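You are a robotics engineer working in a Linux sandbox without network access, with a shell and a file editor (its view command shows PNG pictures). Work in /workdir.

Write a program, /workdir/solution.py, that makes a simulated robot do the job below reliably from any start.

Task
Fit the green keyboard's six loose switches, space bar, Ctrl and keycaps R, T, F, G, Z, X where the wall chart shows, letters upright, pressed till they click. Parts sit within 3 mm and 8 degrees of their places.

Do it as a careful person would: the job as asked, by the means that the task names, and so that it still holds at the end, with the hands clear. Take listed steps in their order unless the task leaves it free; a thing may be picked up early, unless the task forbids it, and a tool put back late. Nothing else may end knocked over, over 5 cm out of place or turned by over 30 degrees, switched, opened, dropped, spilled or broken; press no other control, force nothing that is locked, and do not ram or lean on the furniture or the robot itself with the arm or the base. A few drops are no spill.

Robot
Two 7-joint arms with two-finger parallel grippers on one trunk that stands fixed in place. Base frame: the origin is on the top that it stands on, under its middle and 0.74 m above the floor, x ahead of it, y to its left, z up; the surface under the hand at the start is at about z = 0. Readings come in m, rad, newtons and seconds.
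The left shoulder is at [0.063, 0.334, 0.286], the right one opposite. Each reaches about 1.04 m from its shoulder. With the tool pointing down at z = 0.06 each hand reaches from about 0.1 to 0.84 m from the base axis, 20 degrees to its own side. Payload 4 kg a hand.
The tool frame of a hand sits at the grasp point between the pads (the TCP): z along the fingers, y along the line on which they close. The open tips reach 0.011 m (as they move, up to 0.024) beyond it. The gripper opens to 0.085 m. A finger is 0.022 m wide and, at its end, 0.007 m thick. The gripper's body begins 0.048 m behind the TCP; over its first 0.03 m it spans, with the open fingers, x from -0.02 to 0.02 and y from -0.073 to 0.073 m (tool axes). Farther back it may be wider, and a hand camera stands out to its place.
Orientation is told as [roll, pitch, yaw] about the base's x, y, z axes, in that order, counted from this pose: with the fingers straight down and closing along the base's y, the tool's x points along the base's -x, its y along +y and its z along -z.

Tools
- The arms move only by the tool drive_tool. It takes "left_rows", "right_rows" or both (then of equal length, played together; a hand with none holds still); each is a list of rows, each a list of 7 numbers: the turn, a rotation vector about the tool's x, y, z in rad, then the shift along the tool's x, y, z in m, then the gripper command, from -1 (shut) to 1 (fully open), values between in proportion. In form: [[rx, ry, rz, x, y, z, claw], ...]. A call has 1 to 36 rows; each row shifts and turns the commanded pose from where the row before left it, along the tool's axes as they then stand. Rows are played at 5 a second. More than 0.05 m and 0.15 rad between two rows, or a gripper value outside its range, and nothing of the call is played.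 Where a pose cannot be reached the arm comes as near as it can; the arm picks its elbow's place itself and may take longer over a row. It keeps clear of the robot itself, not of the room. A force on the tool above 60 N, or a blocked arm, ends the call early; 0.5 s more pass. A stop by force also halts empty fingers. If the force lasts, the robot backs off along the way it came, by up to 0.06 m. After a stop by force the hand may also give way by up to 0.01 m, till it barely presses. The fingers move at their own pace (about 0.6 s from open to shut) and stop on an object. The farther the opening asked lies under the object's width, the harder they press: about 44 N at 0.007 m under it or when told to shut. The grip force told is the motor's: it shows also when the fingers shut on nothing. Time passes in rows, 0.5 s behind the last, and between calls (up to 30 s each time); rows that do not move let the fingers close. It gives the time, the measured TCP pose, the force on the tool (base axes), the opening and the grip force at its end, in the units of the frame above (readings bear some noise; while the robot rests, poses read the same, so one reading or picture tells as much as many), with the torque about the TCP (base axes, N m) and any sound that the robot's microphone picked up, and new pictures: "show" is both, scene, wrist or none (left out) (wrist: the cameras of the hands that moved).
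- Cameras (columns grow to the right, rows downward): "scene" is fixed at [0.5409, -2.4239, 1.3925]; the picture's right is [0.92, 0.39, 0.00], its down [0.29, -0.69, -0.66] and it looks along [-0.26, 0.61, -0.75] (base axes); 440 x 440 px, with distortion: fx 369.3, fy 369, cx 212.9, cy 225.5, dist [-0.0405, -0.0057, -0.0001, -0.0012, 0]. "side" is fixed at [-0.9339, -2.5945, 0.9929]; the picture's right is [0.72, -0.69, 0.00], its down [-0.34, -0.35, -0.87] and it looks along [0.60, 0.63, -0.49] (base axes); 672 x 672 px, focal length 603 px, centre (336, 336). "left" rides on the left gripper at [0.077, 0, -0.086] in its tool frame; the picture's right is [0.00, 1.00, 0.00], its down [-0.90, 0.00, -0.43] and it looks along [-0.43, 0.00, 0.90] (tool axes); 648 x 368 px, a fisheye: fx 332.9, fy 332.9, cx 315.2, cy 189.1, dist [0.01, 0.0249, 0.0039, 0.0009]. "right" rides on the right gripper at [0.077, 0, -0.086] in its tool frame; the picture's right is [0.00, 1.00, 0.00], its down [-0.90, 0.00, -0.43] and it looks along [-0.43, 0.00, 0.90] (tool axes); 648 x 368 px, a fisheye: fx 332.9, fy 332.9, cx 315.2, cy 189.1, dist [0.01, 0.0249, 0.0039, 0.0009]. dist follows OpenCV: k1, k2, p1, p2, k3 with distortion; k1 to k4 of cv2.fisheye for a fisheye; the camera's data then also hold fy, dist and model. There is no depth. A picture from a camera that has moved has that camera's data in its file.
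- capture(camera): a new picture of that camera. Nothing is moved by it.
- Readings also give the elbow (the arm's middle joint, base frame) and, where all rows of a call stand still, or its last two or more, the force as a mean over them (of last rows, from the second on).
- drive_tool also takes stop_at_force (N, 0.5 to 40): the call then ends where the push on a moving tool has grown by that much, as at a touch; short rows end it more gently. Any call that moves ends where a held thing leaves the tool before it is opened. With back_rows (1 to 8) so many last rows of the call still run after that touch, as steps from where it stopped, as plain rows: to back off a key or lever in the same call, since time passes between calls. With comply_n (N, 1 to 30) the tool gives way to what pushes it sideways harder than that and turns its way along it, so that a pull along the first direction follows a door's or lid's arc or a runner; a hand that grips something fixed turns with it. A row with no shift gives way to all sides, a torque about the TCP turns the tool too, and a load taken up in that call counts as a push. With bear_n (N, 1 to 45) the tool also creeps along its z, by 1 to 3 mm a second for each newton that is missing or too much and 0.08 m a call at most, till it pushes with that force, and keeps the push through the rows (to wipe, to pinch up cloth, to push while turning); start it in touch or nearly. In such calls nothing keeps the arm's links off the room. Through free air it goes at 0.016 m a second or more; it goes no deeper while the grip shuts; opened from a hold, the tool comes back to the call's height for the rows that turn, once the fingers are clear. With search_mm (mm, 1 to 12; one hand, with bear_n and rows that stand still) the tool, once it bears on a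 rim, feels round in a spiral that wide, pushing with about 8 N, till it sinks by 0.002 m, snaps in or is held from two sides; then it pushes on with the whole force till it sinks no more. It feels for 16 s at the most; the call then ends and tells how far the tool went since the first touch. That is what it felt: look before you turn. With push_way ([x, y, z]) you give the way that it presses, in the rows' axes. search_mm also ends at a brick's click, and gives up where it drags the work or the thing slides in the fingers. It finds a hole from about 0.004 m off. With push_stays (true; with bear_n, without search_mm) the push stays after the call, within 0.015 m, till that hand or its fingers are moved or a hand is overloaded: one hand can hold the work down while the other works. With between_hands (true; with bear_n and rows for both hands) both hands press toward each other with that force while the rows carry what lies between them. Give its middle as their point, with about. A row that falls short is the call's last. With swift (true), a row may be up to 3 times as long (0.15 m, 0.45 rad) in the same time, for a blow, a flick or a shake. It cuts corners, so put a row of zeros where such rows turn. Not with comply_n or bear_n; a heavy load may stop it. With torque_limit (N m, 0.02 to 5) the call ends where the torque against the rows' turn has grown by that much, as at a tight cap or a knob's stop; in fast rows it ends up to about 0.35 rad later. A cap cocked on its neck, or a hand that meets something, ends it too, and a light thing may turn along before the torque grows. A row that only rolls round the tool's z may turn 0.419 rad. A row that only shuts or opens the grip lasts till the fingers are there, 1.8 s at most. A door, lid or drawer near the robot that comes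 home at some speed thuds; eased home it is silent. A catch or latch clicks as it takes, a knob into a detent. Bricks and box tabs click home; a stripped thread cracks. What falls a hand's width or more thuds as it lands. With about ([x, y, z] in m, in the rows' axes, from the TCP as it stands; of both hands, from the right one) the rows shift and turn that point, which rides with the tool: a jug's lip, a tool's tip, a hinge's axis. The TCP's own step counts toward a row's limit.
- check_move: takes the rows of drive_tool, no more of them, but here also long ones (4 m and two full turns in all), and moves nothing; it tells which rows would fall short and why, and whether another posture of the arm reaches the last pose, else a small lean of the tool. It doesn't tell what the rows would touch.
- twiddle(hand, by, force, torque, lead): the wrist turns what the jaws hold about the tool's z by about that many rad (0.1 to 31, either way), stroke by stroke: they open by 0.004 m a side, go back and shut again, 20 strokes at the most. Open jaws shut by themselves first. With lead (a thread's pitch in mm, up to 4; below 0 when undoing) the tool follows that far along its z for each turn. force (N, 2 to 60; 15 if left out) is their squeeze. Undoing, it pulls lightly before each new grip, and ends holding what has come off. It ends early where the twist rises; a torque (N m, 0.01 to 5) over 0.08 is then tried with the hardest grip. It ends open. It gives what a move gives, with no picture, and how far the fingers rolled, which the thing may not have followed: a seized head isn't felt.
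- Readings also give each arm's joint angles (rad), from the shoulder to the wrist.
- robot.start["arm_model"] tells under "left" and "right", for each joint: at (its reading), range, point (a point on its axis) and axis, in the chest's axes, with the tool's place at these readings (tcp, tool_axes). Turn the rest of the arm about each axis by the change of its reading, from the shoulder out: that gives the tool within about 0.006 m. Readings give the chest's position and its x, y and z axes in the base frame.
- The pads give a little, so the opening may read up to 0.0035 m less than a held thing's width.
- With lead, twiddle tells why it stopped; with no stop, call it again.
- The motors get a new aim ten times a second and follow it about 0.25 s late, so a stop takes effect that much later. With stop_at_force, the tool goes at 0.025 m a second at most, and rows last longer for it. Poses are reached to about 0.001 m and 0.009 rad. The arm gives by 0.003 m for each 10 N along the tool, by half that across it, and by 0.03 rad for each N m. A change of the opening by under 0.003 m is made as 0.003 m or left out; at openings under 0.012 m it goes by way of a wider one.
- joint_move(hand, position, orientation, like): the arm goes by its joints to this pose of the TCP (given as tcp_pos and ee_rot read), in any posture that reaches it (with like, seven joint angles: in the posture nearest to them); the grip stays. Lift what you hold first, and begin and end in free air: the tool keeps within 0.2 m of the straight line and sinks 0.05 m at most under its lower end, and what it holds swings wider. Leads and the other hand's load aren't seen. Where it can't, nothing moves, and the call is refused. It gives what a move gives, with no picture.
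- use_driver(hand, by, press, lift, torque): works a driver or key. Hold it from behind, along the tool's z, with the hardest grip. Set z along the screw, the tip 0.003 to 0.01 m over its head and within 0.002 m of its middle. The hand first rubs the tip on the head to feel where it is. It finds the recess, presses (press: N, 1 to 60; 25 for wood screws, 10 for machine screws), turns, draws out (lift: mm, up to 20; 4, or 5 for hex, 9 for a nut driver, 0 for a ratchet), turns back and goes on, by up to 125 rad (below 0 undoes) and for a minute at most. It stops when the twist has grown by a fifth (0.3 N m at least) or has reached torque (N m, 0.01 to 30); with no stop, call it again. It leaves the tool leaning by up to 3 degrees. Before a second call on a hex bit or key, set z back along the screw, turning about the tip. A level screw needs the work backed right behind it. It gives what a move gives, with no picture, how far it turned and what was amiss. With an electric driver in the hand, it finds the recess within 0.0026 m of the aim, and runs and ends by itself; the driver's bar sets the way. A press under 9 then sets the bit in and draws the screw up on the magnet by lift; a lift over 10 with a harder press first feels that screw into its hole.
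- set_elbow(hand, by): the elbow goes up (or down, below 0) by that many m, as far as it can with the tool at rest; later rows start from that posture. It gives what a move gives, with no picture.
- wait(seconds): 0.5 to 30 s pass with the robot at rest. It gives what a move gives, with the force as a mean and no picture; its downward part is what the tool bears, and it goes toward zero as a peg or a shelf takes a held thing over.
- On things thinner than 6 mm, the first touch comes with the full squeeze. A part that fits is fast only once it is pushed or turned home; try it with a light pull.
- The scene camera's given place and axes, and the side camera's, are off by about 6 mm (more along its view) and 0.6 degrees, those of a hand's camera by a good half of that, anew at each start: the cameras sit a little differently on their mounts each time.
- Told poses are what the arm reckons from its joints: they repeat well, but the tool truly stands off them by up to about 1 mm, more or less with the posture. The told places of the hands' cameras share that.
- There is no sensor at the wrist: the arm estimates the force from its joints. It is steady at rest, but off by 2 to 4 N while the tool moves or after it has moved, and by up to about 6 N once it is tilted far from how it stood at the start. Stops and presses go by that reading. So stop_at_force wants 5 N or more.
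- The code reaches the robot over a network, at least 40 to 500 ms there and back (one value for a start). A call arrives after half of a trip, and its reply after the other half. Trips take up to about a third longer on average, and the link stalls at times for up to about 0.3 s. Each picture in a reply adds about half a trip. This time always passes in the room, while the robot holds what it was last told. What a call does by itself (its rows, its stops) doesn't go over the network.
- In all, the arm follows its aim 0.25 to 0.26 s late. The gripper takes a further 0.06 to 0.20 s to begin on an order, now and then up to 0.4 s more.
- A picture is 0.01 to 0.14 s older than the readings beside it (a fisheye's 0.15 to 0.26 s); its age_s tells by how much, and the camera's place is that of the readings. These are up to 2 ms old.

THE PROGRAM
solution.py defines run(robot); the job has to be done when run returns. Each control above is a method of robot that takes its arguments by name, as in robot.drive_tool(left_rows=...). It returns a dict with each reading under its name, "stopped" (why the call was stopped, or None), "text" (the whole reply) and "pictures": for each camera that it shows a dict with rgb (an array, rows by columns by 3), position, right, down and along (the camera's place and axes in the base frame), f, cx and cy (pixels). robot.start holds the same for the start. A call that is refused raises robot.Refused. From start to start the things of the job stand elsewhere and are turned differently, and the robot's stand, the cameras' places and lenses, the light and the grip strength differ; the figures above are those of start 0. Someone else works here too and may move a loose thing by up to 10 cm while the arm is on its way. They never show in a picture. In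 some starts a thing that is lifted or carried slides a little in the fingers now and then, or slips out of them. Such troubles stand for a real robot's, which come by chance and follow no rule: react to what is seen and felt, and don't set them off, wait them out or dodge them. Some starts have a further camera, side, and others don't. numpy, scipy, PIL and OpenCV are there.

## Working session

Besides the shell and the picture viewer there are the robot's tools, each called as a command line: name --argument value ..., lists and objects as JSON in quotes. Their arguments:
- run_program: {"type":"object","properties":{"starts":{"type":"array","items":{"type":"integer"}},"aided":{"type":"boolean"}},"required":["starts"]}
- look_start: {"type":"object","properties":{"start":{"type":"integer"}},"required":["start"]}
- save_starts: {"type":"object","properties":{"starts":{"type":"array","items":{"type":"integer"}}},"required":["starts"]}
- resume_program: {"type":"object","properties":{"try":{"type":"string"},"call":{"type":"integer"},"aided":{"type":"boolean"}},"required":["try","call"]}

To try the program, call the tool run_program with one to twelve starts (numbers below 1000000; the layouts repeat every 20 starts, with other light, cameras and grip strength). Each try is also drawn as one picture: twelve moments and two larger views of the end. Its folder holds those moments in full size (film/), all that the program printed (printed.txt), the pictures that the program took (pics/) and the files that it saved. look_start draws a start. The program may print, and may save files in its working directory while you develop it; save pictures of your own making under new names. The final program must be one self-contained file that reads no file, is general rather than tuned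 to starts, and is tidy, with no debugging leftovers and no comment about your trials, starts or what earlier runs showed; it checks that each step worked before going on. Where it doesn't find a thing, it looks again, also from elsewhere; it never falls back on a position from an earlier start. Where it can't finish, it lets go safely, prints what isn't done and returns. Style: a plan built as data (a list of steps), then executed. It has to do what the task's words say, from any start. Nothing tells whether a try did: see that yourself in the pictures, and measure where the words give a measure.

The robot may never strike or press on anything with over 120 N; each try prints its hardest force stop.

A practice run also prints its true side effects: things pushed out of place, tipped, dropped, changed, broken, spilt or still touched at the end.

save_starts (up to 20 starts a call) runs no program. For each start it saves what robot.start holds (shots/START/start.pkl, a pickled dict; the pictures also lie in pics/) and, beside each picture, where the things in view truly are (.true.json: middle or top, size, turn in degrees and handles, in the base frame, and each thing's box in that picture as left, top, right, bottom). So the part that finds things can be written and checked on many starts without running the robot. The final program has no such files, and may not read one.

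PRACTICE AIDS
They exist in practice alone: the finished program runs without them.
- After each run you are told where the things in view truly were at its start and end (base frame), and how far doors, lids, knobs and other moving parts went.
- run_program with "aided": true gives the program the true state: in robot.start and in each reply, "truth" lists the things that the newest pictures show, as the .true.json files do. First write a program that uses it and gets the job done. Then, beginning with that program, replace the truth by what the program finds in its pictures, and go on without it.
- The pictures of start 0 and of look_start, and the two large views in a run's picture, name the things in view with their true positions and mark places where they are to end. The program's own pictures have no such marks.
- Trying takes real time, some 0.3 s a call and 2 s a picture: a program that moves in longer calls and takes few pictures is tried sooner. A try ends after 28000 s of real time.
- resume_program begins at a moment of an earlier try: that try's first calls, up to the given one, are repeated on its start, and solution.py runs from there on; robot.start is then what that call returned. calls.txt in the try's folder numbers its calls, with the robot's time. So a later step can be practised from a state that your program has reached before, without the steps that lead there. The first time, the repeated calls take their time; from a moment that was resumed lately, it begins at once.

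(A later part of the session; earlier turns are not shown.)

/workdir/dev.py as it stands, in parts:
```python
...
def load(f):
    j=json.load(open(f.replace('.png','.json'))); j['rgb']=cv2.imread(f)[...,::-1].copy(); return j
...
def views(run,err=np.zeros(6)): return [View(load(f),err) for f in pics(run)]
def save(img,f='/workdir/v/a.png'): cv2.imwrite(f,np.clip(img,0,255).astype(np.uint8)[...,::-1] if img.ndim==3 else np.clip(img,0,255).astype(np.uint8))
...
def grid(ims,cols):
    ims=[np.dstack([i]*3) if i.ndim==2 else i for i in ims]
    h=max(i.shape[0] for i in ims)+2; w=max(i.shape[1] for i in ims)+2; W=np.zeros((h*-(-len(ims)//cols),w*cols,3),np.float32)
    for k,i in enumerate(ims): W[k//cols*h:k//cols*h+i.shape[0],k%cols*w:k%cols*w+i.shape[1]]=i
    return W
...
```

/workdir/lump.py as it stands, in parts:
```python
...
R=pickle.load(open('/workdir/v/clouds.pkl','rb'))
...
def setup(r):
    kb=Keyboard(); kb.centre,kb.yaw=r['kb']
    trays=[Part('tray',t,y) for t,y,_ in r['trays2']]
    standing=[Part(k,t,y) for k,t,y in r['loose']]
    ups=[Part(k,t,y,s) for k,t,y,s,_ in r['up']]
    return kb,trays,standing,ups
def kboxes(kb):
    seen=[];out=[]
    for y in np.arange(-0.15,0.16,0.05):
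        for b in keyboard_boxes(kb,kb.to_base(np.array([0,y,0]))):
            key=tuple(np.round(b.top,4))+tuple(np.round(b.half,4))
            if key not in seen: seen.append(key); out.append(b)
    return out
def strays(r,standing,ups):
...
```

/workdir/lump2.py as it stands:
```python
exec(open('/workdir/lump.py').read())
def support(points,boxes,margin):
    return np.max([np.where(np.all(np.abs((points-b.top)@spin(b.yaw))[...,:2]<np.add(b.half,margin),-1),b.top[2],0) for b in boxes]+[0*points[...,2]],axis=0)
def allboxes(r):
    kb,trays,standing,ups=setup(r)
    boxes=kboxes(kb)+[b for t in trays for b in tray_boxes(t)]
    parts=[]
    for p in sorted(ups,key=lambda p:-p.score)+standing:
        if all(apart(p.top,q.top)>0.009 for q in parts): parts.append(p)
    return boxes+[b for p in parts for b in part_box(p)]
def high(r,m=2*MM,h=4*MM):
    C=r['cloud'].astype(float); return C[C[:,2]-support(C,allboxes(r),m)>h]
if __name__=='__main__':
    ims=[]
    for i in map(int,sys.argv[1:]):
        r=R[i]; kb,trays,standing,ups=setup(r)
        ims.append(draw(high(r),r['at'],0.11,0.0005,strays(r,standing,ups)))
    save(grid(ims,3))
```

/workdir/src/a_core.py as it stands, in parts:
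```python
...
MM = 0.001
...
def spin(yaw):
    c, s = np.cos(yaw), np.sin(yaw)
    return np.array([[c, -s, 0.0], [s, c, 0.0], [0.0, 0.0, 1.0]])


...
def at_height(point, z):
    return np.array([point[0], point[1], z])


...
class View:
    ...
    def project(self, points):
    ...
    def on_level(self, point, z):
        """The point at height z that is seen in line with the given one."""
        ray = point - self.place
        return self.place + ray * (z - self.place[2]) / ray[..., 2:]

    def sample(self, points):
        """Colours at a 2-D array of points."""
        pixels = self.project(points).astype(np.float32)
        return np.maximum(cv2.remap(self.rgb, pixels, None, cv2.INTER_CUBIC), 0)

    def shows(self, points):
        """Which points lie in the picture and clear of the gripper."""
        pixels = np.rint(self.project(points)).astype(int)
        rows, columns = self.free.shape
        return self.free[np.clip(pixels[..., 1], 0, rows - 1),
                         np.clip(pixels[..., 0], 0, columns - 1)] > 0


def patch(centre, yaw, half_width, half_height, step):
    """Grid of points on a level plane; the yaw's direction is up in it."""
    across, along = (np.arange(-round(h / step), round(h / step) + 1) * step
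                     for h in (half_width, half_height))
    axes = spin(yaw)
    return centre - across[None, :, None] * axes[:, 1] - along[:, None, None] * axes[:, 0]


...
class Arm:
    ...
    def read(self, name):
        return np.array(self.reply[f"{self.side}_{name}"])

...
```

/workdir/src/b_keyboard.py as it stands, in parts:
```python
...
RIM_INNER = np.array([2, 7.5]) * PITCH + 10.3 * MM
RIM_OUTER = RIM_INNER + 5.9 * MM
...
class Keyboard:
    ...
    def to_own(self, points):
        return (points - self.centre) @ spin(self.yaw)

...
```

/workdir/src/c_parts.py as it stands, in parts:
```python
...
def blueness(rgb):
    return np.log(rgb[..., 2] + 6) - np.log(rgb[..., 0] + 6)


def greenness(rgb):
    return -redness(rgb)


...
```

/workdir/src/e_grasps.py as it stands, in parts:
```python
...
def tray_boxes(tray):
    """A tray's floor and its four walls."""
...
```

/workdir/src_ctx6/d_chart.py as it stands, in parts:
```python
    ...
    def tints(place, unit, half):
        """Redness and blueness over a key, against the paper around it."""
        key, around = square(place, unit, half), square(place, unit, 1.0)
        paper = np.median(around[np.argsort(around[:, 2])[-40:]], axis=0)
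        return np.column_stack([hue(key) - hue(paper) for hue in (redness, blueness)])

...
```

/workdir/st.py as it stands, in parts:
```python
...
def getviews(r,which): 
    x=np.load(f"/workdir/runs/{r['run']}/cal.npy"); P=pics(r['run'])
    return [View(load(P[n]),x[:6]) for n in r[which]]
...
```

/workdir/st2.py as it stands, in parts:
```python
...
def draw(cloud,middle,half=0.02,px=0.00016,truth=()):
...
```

View /workdir/v/a.png

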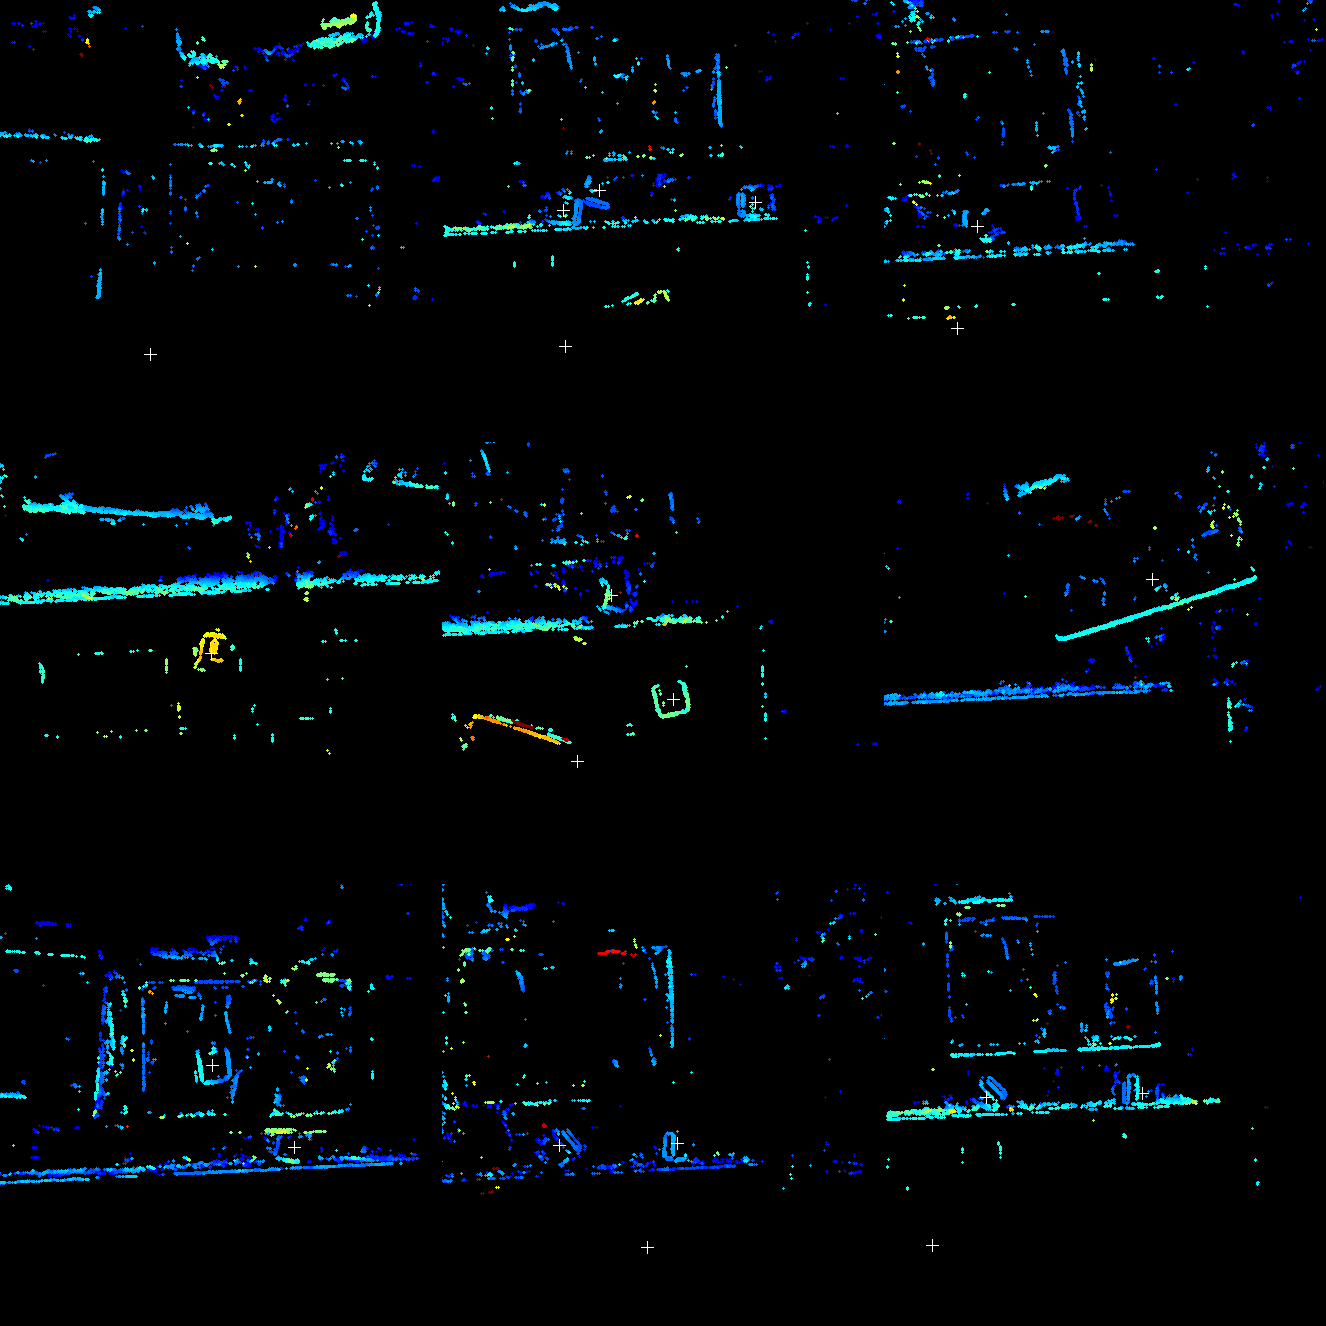

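```bash
cd /workdir && cat > t1.py <<'E'
exec(open('/workdir/lump2.py').read().split("if __name__")[0])
import matplotlib; matplotlib.use('Agg'); import matplotlib.pyplot as plt
fig,ax=plt.subplots(2,2,figsize=(12,7))
A=[];B=[];Cx=[];Cy=[]
for r in R[::2]:
    kb,trays,_,_=setup(r); C=r['cloud'].astype(float); o=kb.to_own(C); o[:,2]=C[:,2]
    m=(np.abs(o[:,1])<0.14)&(o[:,0]>0.04)&(o[:,0]<0.066); A.append(o[m][:,[0,2]])
    m=(np.abs(o[:,0])<0.04)&(np.abs(o[:,1])>0.145)&(np.abs(o[:,1])<0.172); B.append(np.abs(o[m][:,[1,2]]))
    for t,(_,_,ok) in zip(trays,r['trays2']):
        if not ok: continue
        o=(C-t.top)@spin(t.yaw); o[:,2]=C[:,2]
        m=(np.abs(o[:,1])<0.045)&(np.abs(o[:,0])>0.028)&(np.abs(o[:,0])<0.05); Cx.append(np.c_[np.abs(o[m,0]),o[m,2]])
        m=(np.abs(o[:,0])<0.028)&(np.abs(o[:,1])>0.046)&(np.abs(o[:,1])<0.068); Cy.append(np.c_[np.abs(o[m,1]),o[m,2]])
for a,D,n in zip(ax.flat,(A,B,Cx,Cy),('kb x','kb y','tray x','tray y')):
    D=np.concatenate(D)*1e3; a.hist2d(D[:,0],D[:,1],[60,np.arange(-3.75,33,1.5)],norm=matplotlib.colors.LogNorm()); a.set_title(n)
plt.savefig('v/b.png',dpi=70); print(RIM_OUTER,RIM_INNER)
ims=[]
for i,j in ((28,0),(76,0),(20,0)):
    r=R[i]; kb,trays,standing,ups=setup(r); t=[t for t in strays(r,standing,ups) if 'switch' in t['name']][j]
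    for v in getviews(r,'hi'): ims.append(gam(v.sample(patch(np.array(t['centre']),0,0.025,0.025,0.00025)),0.7))
save(grid(ims,5))
E
python t1.py
```

```text
Traceback (most recent call last):
  File "/workdir/t1.py", line 2, in <module>
    import matplotlib; matplotlib.use('Agg'); import matplotlib.pyplot as plt
    ^^^^^^^^^^^^^^^^^
ModuleNotFoundError: No module named 'matplotlib'
```

View /workdir/v/b.png

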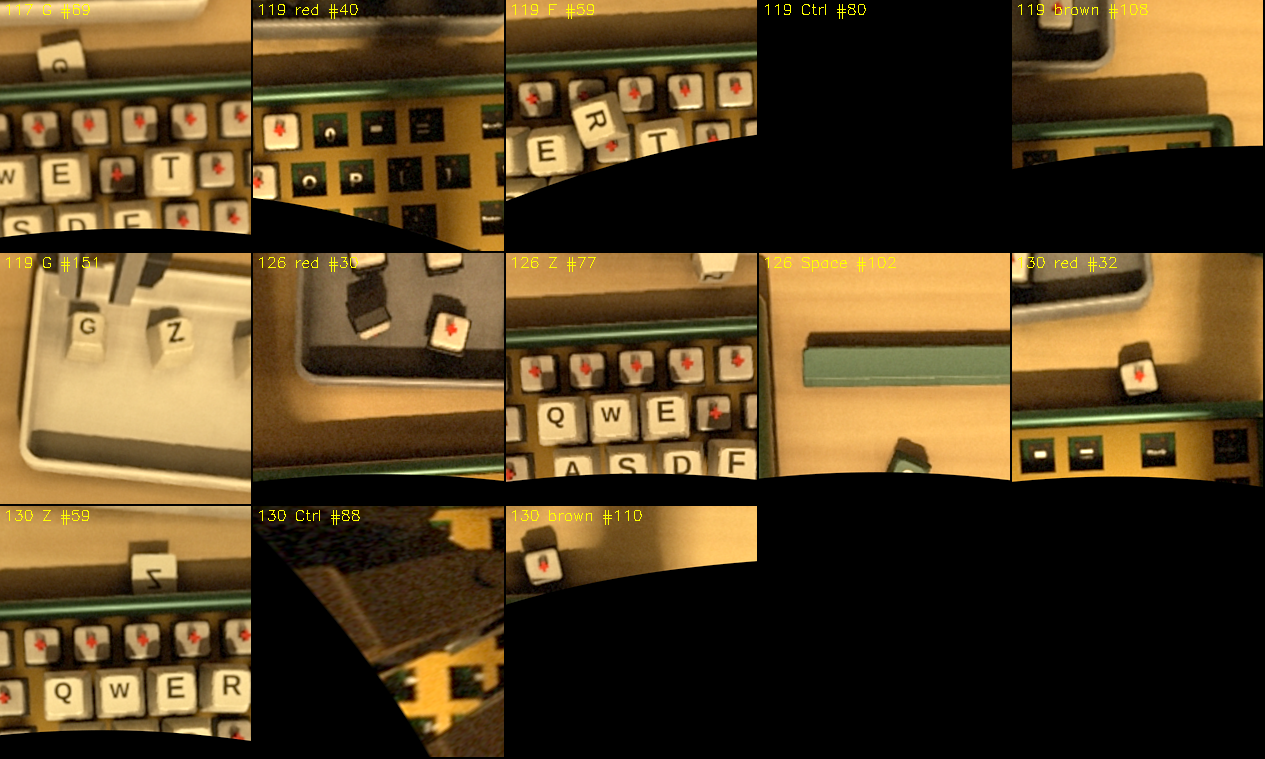

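View /workdir/v/a.png

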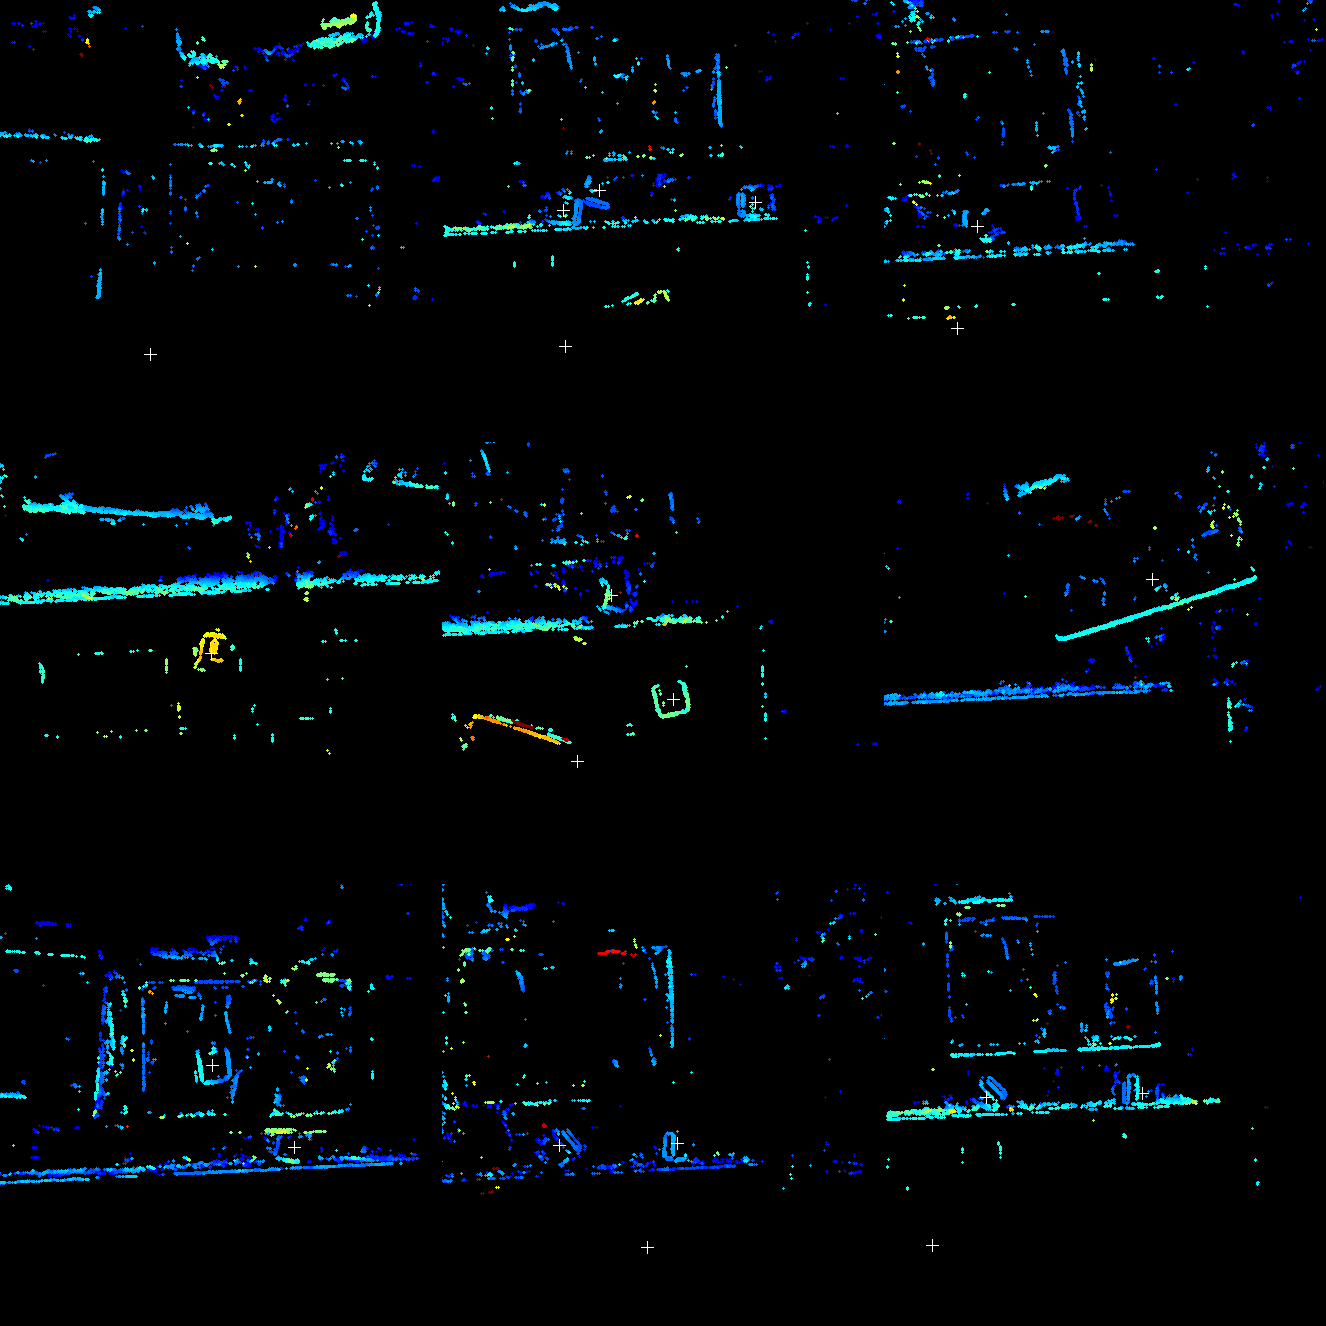

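```bash
cd /workdir && python - <<'E'
s=open('t1.py').read()
s=s.replace("import matplotlib; matplotlib.use('Agg'); import matplotlib.pyplot as plt\nfig,ax=plt.subplots(2,2,figsize=(12,7))\n","")
a=s.index("for a,D,n in zip"); b=s.index("ims=[]")
s=s[:a]+'''for D,n,lo in zip((A,B,Cx,Cy),('kb x','kb y','tray x','tray y'),(44,149,30,48)):
    D=np.concatenate(D)*1e3; H=np.histogram2d(D[:,1],D[:,0],[np.arange(-1.5,26,3),np.arange(lo,lo+21)])[0]
    print(n,'from',lo); print((H[::-1]/H.max()*99).astype(int))
print(RIM_OUTER*1e3,RIM_INNER*1e3)
'''+s[b:]
open('t1.py','w').write(s)
E
python t1.py
```

```text
kb x from 44
[[ 1  0  0  0  0  0  0  0  0  0  0  0  0  0  1  1  0  0  0  0]
 [21  1  0  1  1 10  7 13 43  1  3 27  1  4  6  7  2  0  0  0]
 [20  2  0  4  6 31 37 13 73  3  1 20  8  2  6  5  2  0  0  0]
 [48 13  1 27 79 37 99 17 81  9  3 20 31  1 11 16 13  5  1  0]
 [10  3  0  1  2  1  0  0  0  0  0  1 10  0  2  3  3  2  1  0]
 [ 1  0  0  0  0  0  0  0  0  0  0  2 10  0  4  8  5  2  3  3]
 [ 0  0  0  0  0  0  0  0  0  0  0  5  3  0  3  6  3  1  0  1]
 [ 0  0  0  0  0  0  0  0  0  0  0  5  2  0  4  4  2  0  0  0]
 [ 0  0  0  0  0  0  0  0  0  0  0  0  0  0  1  0  0  0  0  0]]
kb y from 149
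[[ 0  0  0  0  0  0  0  0  0  0  0  0  0  0  0  0  0  0  0  0]
 [ 0  0  0  0  0  0  0  0  0  3  3  0  0  0  0  0  0  0  0  0]
 [ 2  0  0  0  0  9 24  2  0 16 70  8  0  0  0  0  0  0  0  0]
 [34  1  3 79 99 13 92 40  1  1 48 34  0  0  0  0  1  0  0  0]
 [15  2  0  0 17 11  0  0  0  0  0  0  0  0  0  0  0  0  0  0]
 [ 0  0  0  0  0  0  0  0  0  0  0  0  0  0  0  0  0  0  0  0]
 [ 0  0  0  0  0  0  0  0  0  0  0  0  0  0  0  0  0  0  0  0]
 [ 0  0  0  0  0  0  0  0  2  0  0  0  0  0  0  0  0  0  1  0]
 [ 0  0  0  0  0  0  0  0  1  1  0  0  0  0  0  0  0  0  0  0]]
tray x from 30
[[ 0  0  0  1  1  0  2  1  0  0  1  1  0  0  0  0  0  0  0  0]
 [ 1  0  4 15 23 31 17 28 28  9 10  6  0  0  0  0  0  0  0  0]
 [ 0  0 12 24 42 50 32 38 32 23 16 20  5  0  1  0  0  0  0  0]
 [ 4  7 21 53 99 91 79 93 92 74 69 46 32 22  9  5  1  1  1  1]
 [ 1  0  1  0  2  4  5 10 10  7  8  4  2  1  1  2  2  1  2  2]
 [ 2  2  2  5  7  5  6 10 13 15 12  8  5  3  2  3  4  4  3  3]
 [ 6 16 22 22 33 25 30 35 17  9  6  6  3  3  3  2  2  2  2  2]
 [24 43 47 48 67 50 58 68 40 22 21 18 13  8  9  8  6  6  5  5]
 [ 3  3  3  6  5  6  9  8  6  4  8  7  4  6  7  8  9  8  5  5]]
tray y from 48
[[ 0  0  0  0  1  3  1  0  0  0  0  0  0  0  0  0  0  0  0  0]
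 [ 0  0  0  0  1 18 14  3  5  2  0  2  3  1  0  0  0  0  0  0]
 [ 0  0  0  1  6 23 75 23 22 37  4  2  0  0  0  0  0  0  0  0]
 [ 0  0  0  4 12 13 99 63 17 72 36  6  0  0  1  0  0  0  0  0]
 [ 0  0  0  3  8  1  1  0  0  0  0  0  0  0  0  0  0  0  0  0]
 [ 0  1  0 11 37  7  3  1  0  1  0  0  0  0  0  0  0  0  0  0]
 [ 1  2  4  7 30 40  8  3  2  1  0  1  1  0  0  0  0  0  0  0]
 [ 4  5 10  9 12  6 12  8  5  9  2  0  0  0  0  0  0  0  0  0]
 [ 0  1  0  0  0  0  0  0  1  1  0  0  0  0  0  0  0  0  0  0]]
[ 54.3  159.07] [ 48.4  153.18]
```

View /workdir/v/a.png

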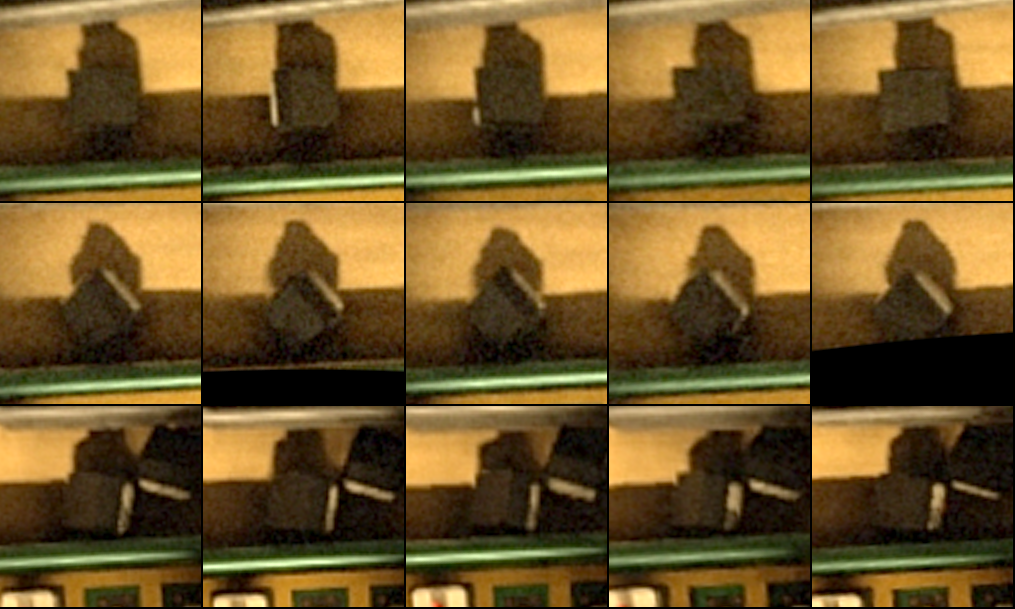

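```bash
cd /workdir && cat > rel2.py <<'E'
exec(open('/workdir/lump2.py').read().split("if __name__")[0])
def relief2(views,middle,half,kc=1.3,floor=3e-4,thr=0.6):
    levels, step = np.arange(-3, 52, 1.5) * MM, 0.6 * MM
    shades = [np.dstack([np.log(view.rgb.sum(-1) + 20), kc*blueness(cv2.GaussianBlur(view.rgb,(0,0),1)+4)]) for view in views]
    inner = [cv2.erode(view.free, np.ones((9, 9), np.uint8)) for view in views]
    coarse = patch(at_height(middle, 15 * MM), 0, *half, 8 * step)
    def enlarge(grid): return cv2.resize(np.float32(grid), None, fx=8, fy=8)[4:-4, 4:-4]
    def dot(a,b): return cv2.GaussianBlur(np.einsum('ijk,ijk->ij',a,b), (0, 0), 2)
    def look(k, points):
        pixels = enlarge(views[k].project(points))
        shade = cv2.GaussianBlur(cv2.remap(shades[k], pixels, None, cv2.INTER_LINEAR),(0,0),1)
        return np.dstack([cv2.Sobel(shade,-1,1,0,scale=1/8),cv2.Sobel(shade,-1,0,1,scale=1/8)]), cv2.remap(inner[k], pixels, None, cv2.INTER_NEAREST)
    cloud = []
    for k, view in enumerate(views):
        own, seen = look(k, coarse)
        energy, agreement = dot(own, own) + floor, []
        for z in levels:
            others = [look(j, view.on_level(coarse, z)) for j in range(len(views)) if j != k]
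            agreement.append(sum(2 * shown * dot(own, other) / (energy + dot(other, other)) for other, shown in others)
                             / np.maximum(sum(shown for _, shown in others), np.float32(2.5)))
        agreement=np.float32(agreement)
        slope = np.linalg.norm(own,axis=-1)
        edge = (slope > 0.85 * ndimage.maximum_filter(slope, 5)) & (seen > 0) & (agreement.max(0) > thr)
        lv=agreement.argmax(0)[edge]; A=agreement[:,edge]
        far=np.where(np.abs(np.arange(len(levels))[:,None]-lv)>=5,A,-1).max(0)
        low=np.where(np.arange(len(levels))[:,None]<=4,A,-1).max(0)
        cloud.append(np.column_stack([view.on_level(enlarge(coarse)[edge], levels[lv, None]),A.max(0),far,slope[edge],np.full(len(lv),k)]))
    return np.concatenate(cloud)
def work(i):
    r=R[i]; V=getviews(r,'hi'); t=time.time(); C=relief2(V,r['at']+[0.03,0,0],(0.11,0.08)); return np.float32(C),time.time()-t
if __name__=='__main__':
    from multiprocessing import Pool
    cv2.setNumThreads(1)
    with Pool(2) as p: out=p.map(work,range(len(R)))
    pickle.dump([o[0] for o in out],open('v/clouds2.pkl','wb')); print(np.mean([o[1] for o in out]),np.mean([len(o[0]) for o in out]))
E
time python rel2.py
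cat > t2.py <<'E'
exec(open('/workdir/lump2.py').read().split("if __name__")[0])
C2=pickle.load(open('v/clouds2.pkl','rb'))
ims=[]
for i in (12,20,28,32,44,52,60,76,84):
    r=R[i]; kb,trays,standing,ups=setup(r); C=C2[i].astype(float); C=C[(C[:,3]>0.68)&(C[:,3]-C[:,4]>0.08)][:,:3]
    C=C[C[:,2]-support(C,allboxes(r),2*MM)>4*MM]
    ims.append(draw(C,r['at']+[0.03,0,0],0.11,0.0005,strays(r,standing,ups))[55:-55])
save(grid(ims,3))
E
python t2.py
```

```text
3.242904766039415 48267.670454545456
real	2m28.742s
user	4m45.867s
sys	0m2.643s
```

View /workdir/v/a.png

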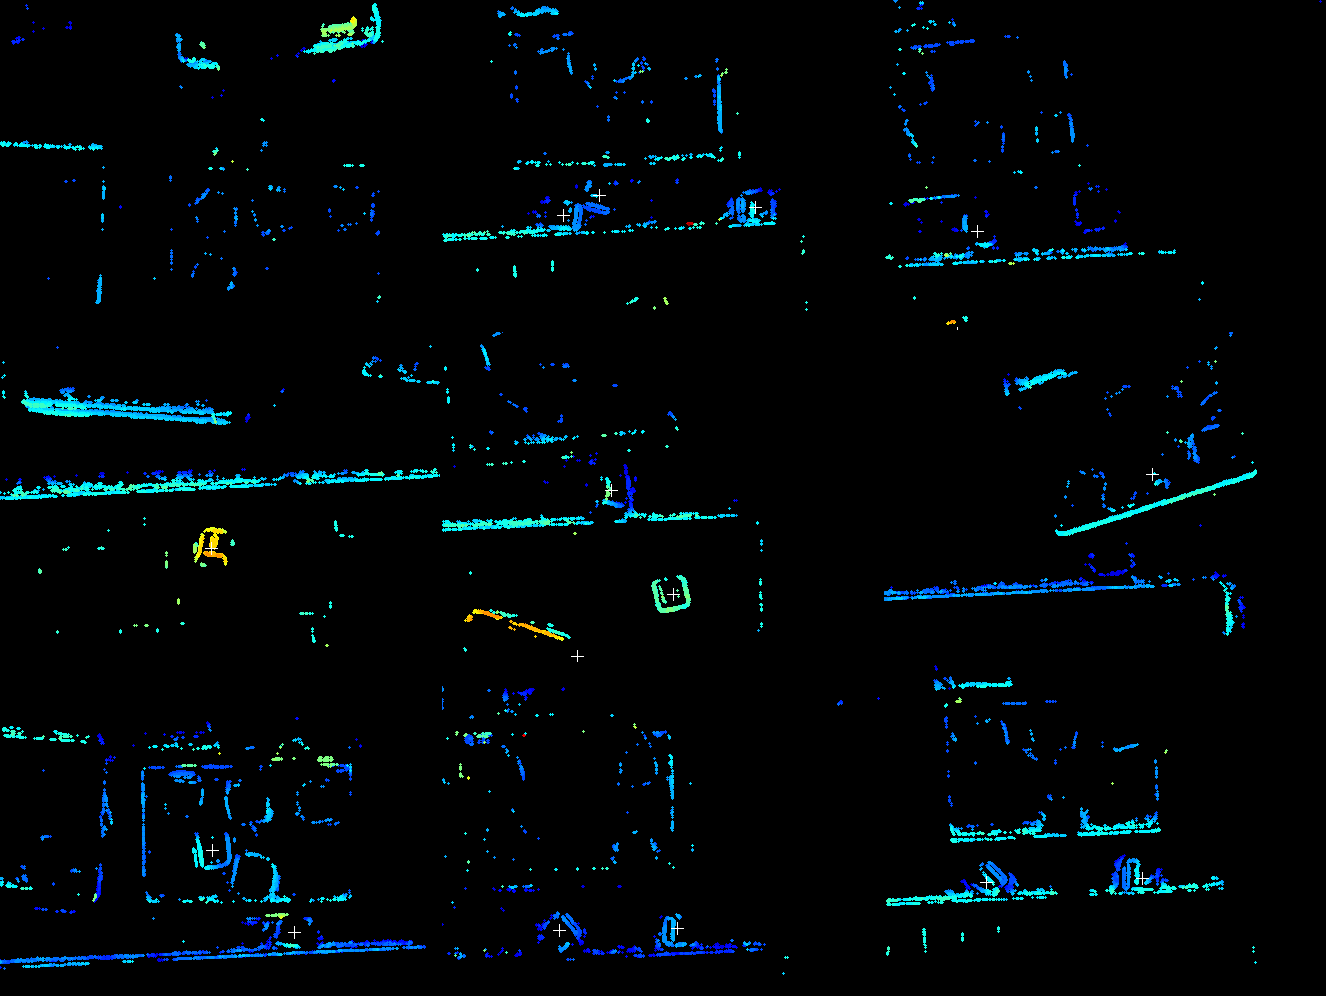

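```bash
cd /workdir && cat > hull.py <<'E'
exec(open('/workdir/lump2.py').read().split("if __name__")[0])
def hull(views,points,tints):
    votes,count=0,0
    for v in views:
        rgb=cv2.GaussianBlur(v.sample(points),(0,0),1.0); s=v.shows(points)
        votes=votes+s*np.clip(np.maximum(blueness(rgb)-tints[0],0.8*np.abs(greenness(rgb)-tints[1])),-0.1,0.3); count=count+s
    return np.where(count>=2,votes/np.maximum(count,1),-0.1)
if __name__=='__main__':
    ims=[]
    for i in map(int,sys.argv[1:]):
        r=R[i]; kb,trays,standing,ups=setup(r); mid=r['at']+[0.03,0,0]
        P=patch(at_height(mid,7*MM),0,0.11,0.08,0.0005); H=hull(getviews(r,'hi'),P,r['tints'])
        im=np.dstack([(H+0.1)/0.4*255]*3); im[support(P,kboxes(kb)+[b for t in trays for b in tray_boxes(t)],0.001)>0]*=[1,0.5,0.5]
        for t in strays(r,standing,ups): cv2.drawMarker(im,(int((mid[1]-t['centre'][1]+0.11)/0.0005),int((mid[0]-t['centre'][0]+0.08)/0.0005)),(0,160,255),0,12,1)
        ims.append(im)
    save(grid(ims,3))
E
python hull.py 4 20 28 36 44 56 60 76 84 68 13 50
```

```text
(no output)
```

View /workdir/v/a.png

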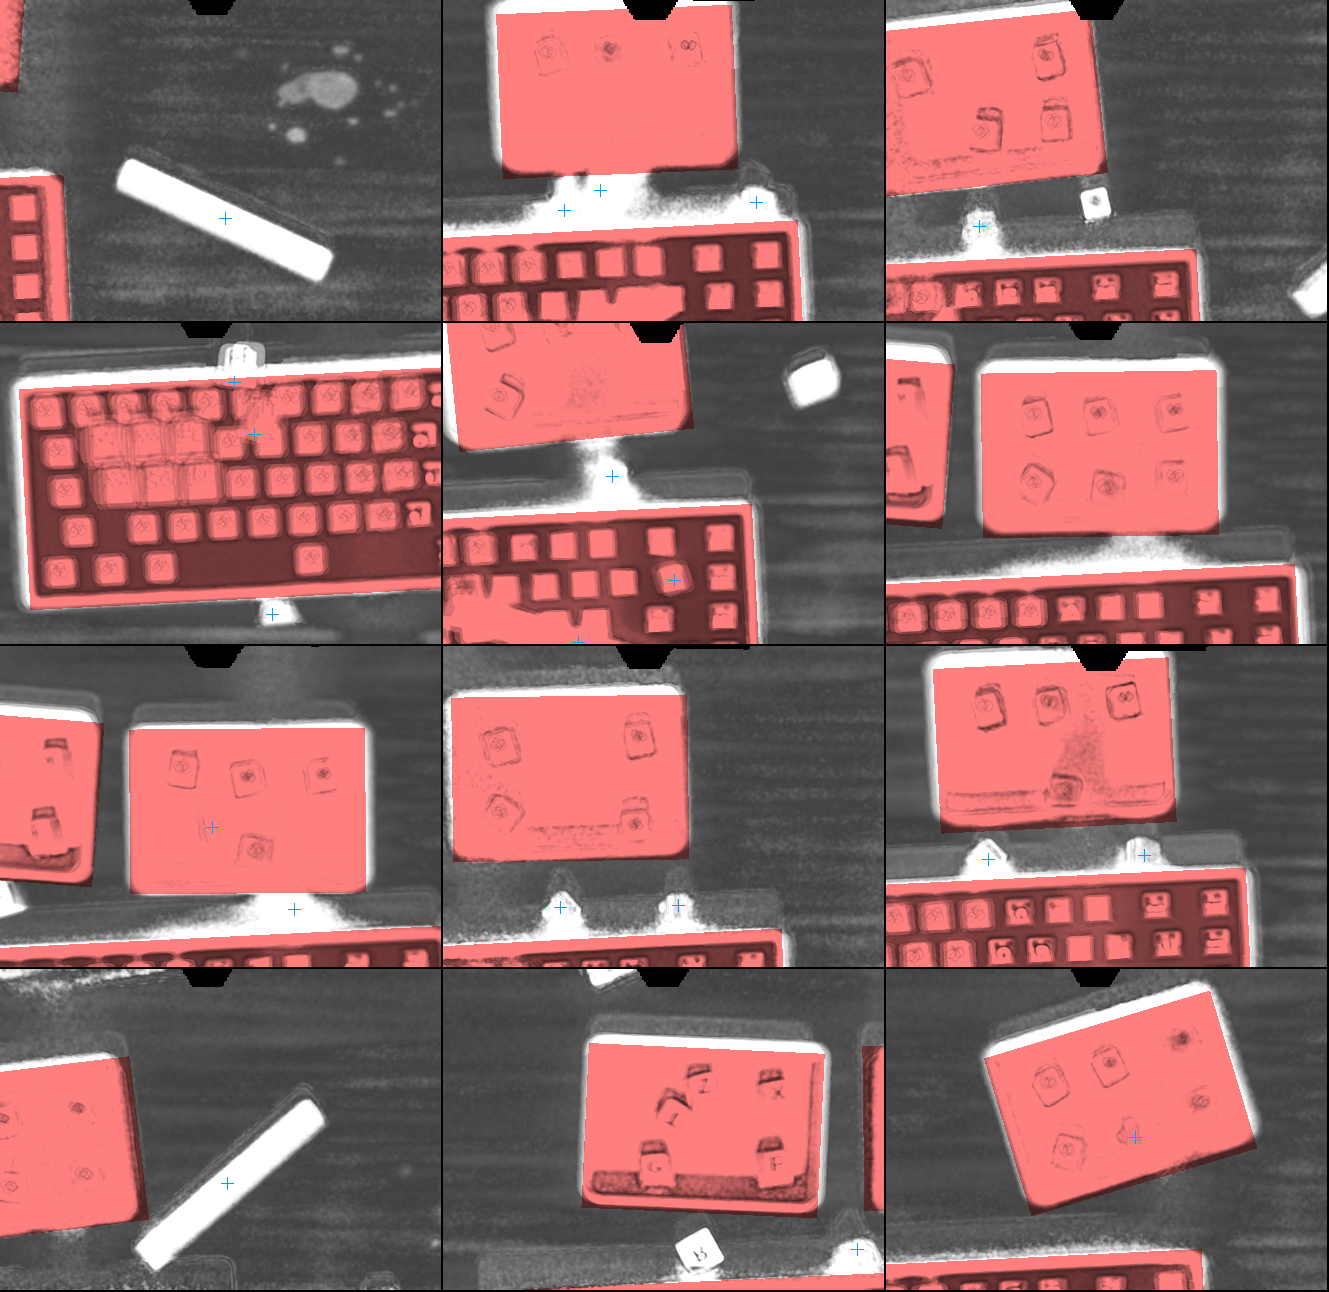

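```bash
cd /workdir && python - <<'E'
s=open('hull.py').read()
a=s.index("def hull"); b=s.index("if __name__=='__main__'")
s=s[:a]+'''def hull(views,points,tints):
    votes,count=0,0
    allr=np.concatenate([v.rgb[v.free>0] for v in views]); bl=blueness(allr); 
    t=np.median(allr[np.abs(bl-tints[0])<0.15],0); t/=t.sum()
    for v in views:
        rgb=cv2.GaussianBlur(v.sample(points),(0,0),1.5); s=v.shows(points)
        tot=rgb.sum(-1,keepdims=True); d=(rgb-tot*t)/(tot+25)
        votes=votes+s*np.clip(3*(d[...,2]*0.5+d[...,1]*0.5-d[...,0]),-0.1,0.3); count=count+s
    return np.where(count>=2,votes/np.maximum(count,1),-0.1)
'''+s[b:]
open('hull.py','w').write(s)
E
python hull.py 4 20 28 36 44 56 60 76 84 68 13 50
```

```text
(no output)
```

View /workdir/v/a.png

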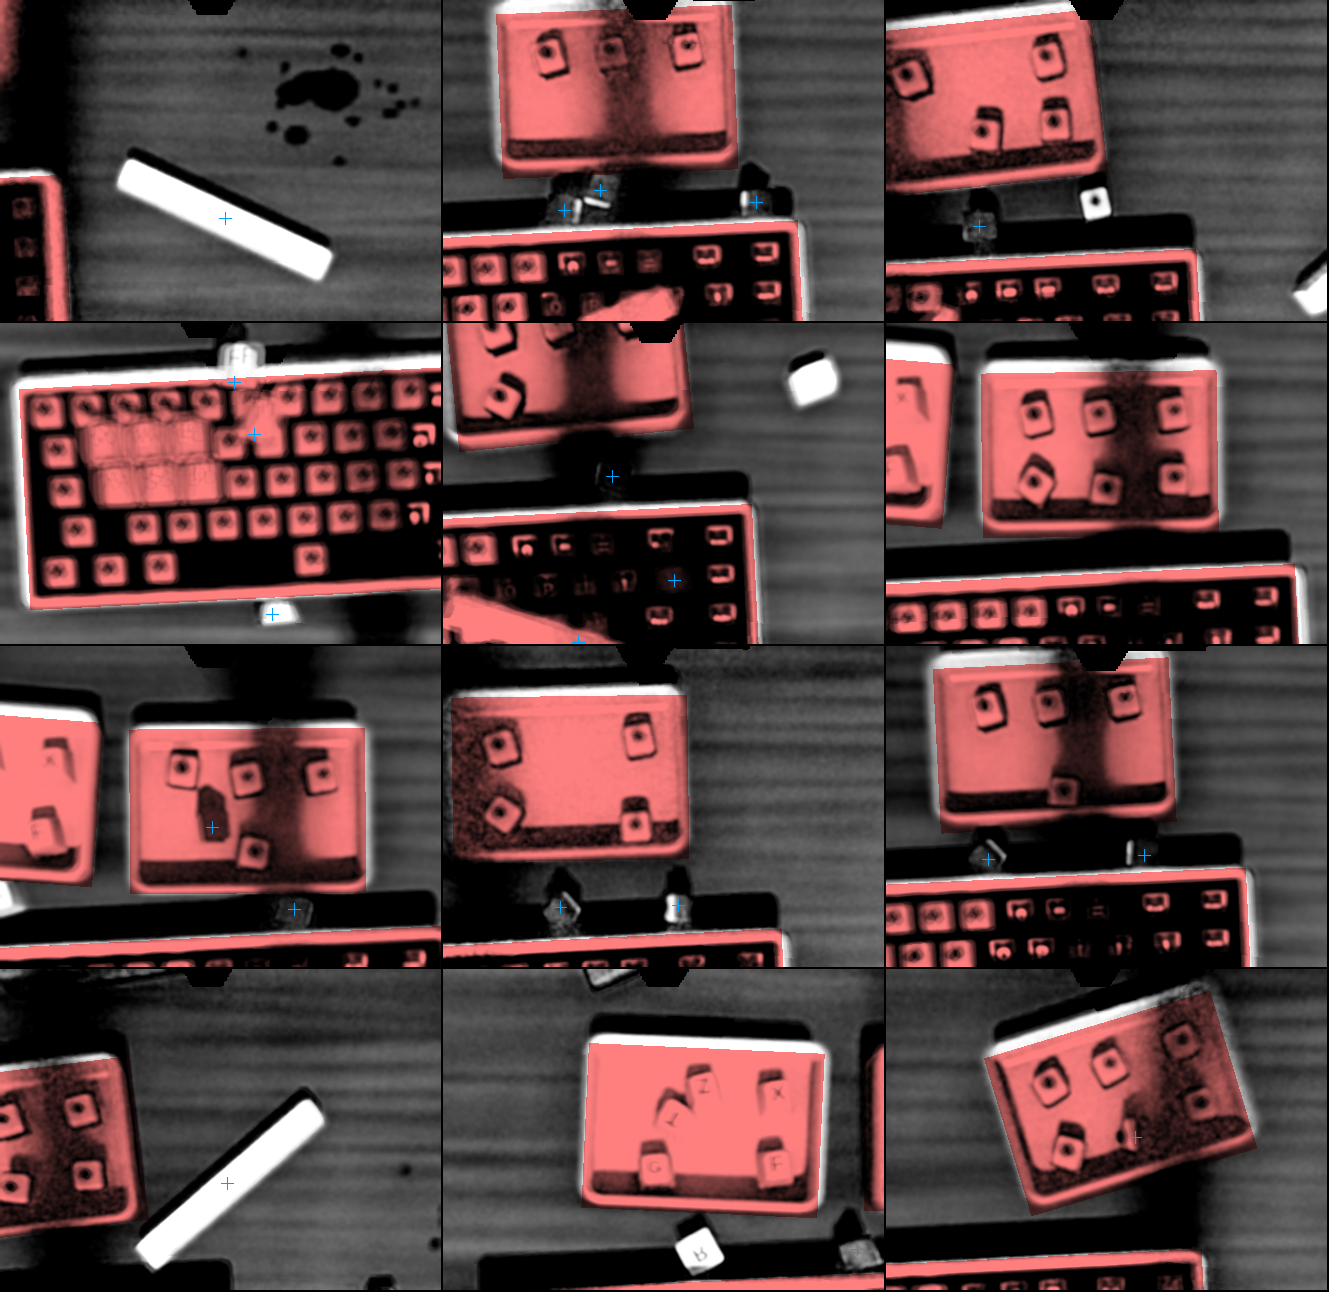

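```bash
cd /workdir && python - <<'E'
s=open('hull.py').read()
a=s.index("def hull"); b=s.index("if __name__=='__main__'")
s=s[:a]+'''def hull(views,points,tints):
    S=[cv2.GaussianBlur(v.sample(points),(0,0),1.5) for v in views]
    W=[(v.shows(points)*cv2.GaussianBlur(s.sum(-1),(0,0),12)**3)[...,None] for v,s in zip(views,S)]
    rgb=sum(s*w for s,w in zip(S,W))/(sum(W)+1e-6)
    global RGB; RGB=rgb
    return np.clip(blueness(rgb)-tints[0],-0.1,0.5)/0.5*0.3
'''+s[b:].replace("ims.append(im)","ims+=[im,gam(RGB,0.6)]").replace("grid(ims,3)","grid(ims,4)")
open('hull.py','w').write(s)
E
python hull.py 20 28 44 56 60 76 84 50
```

```text
(no output)
```

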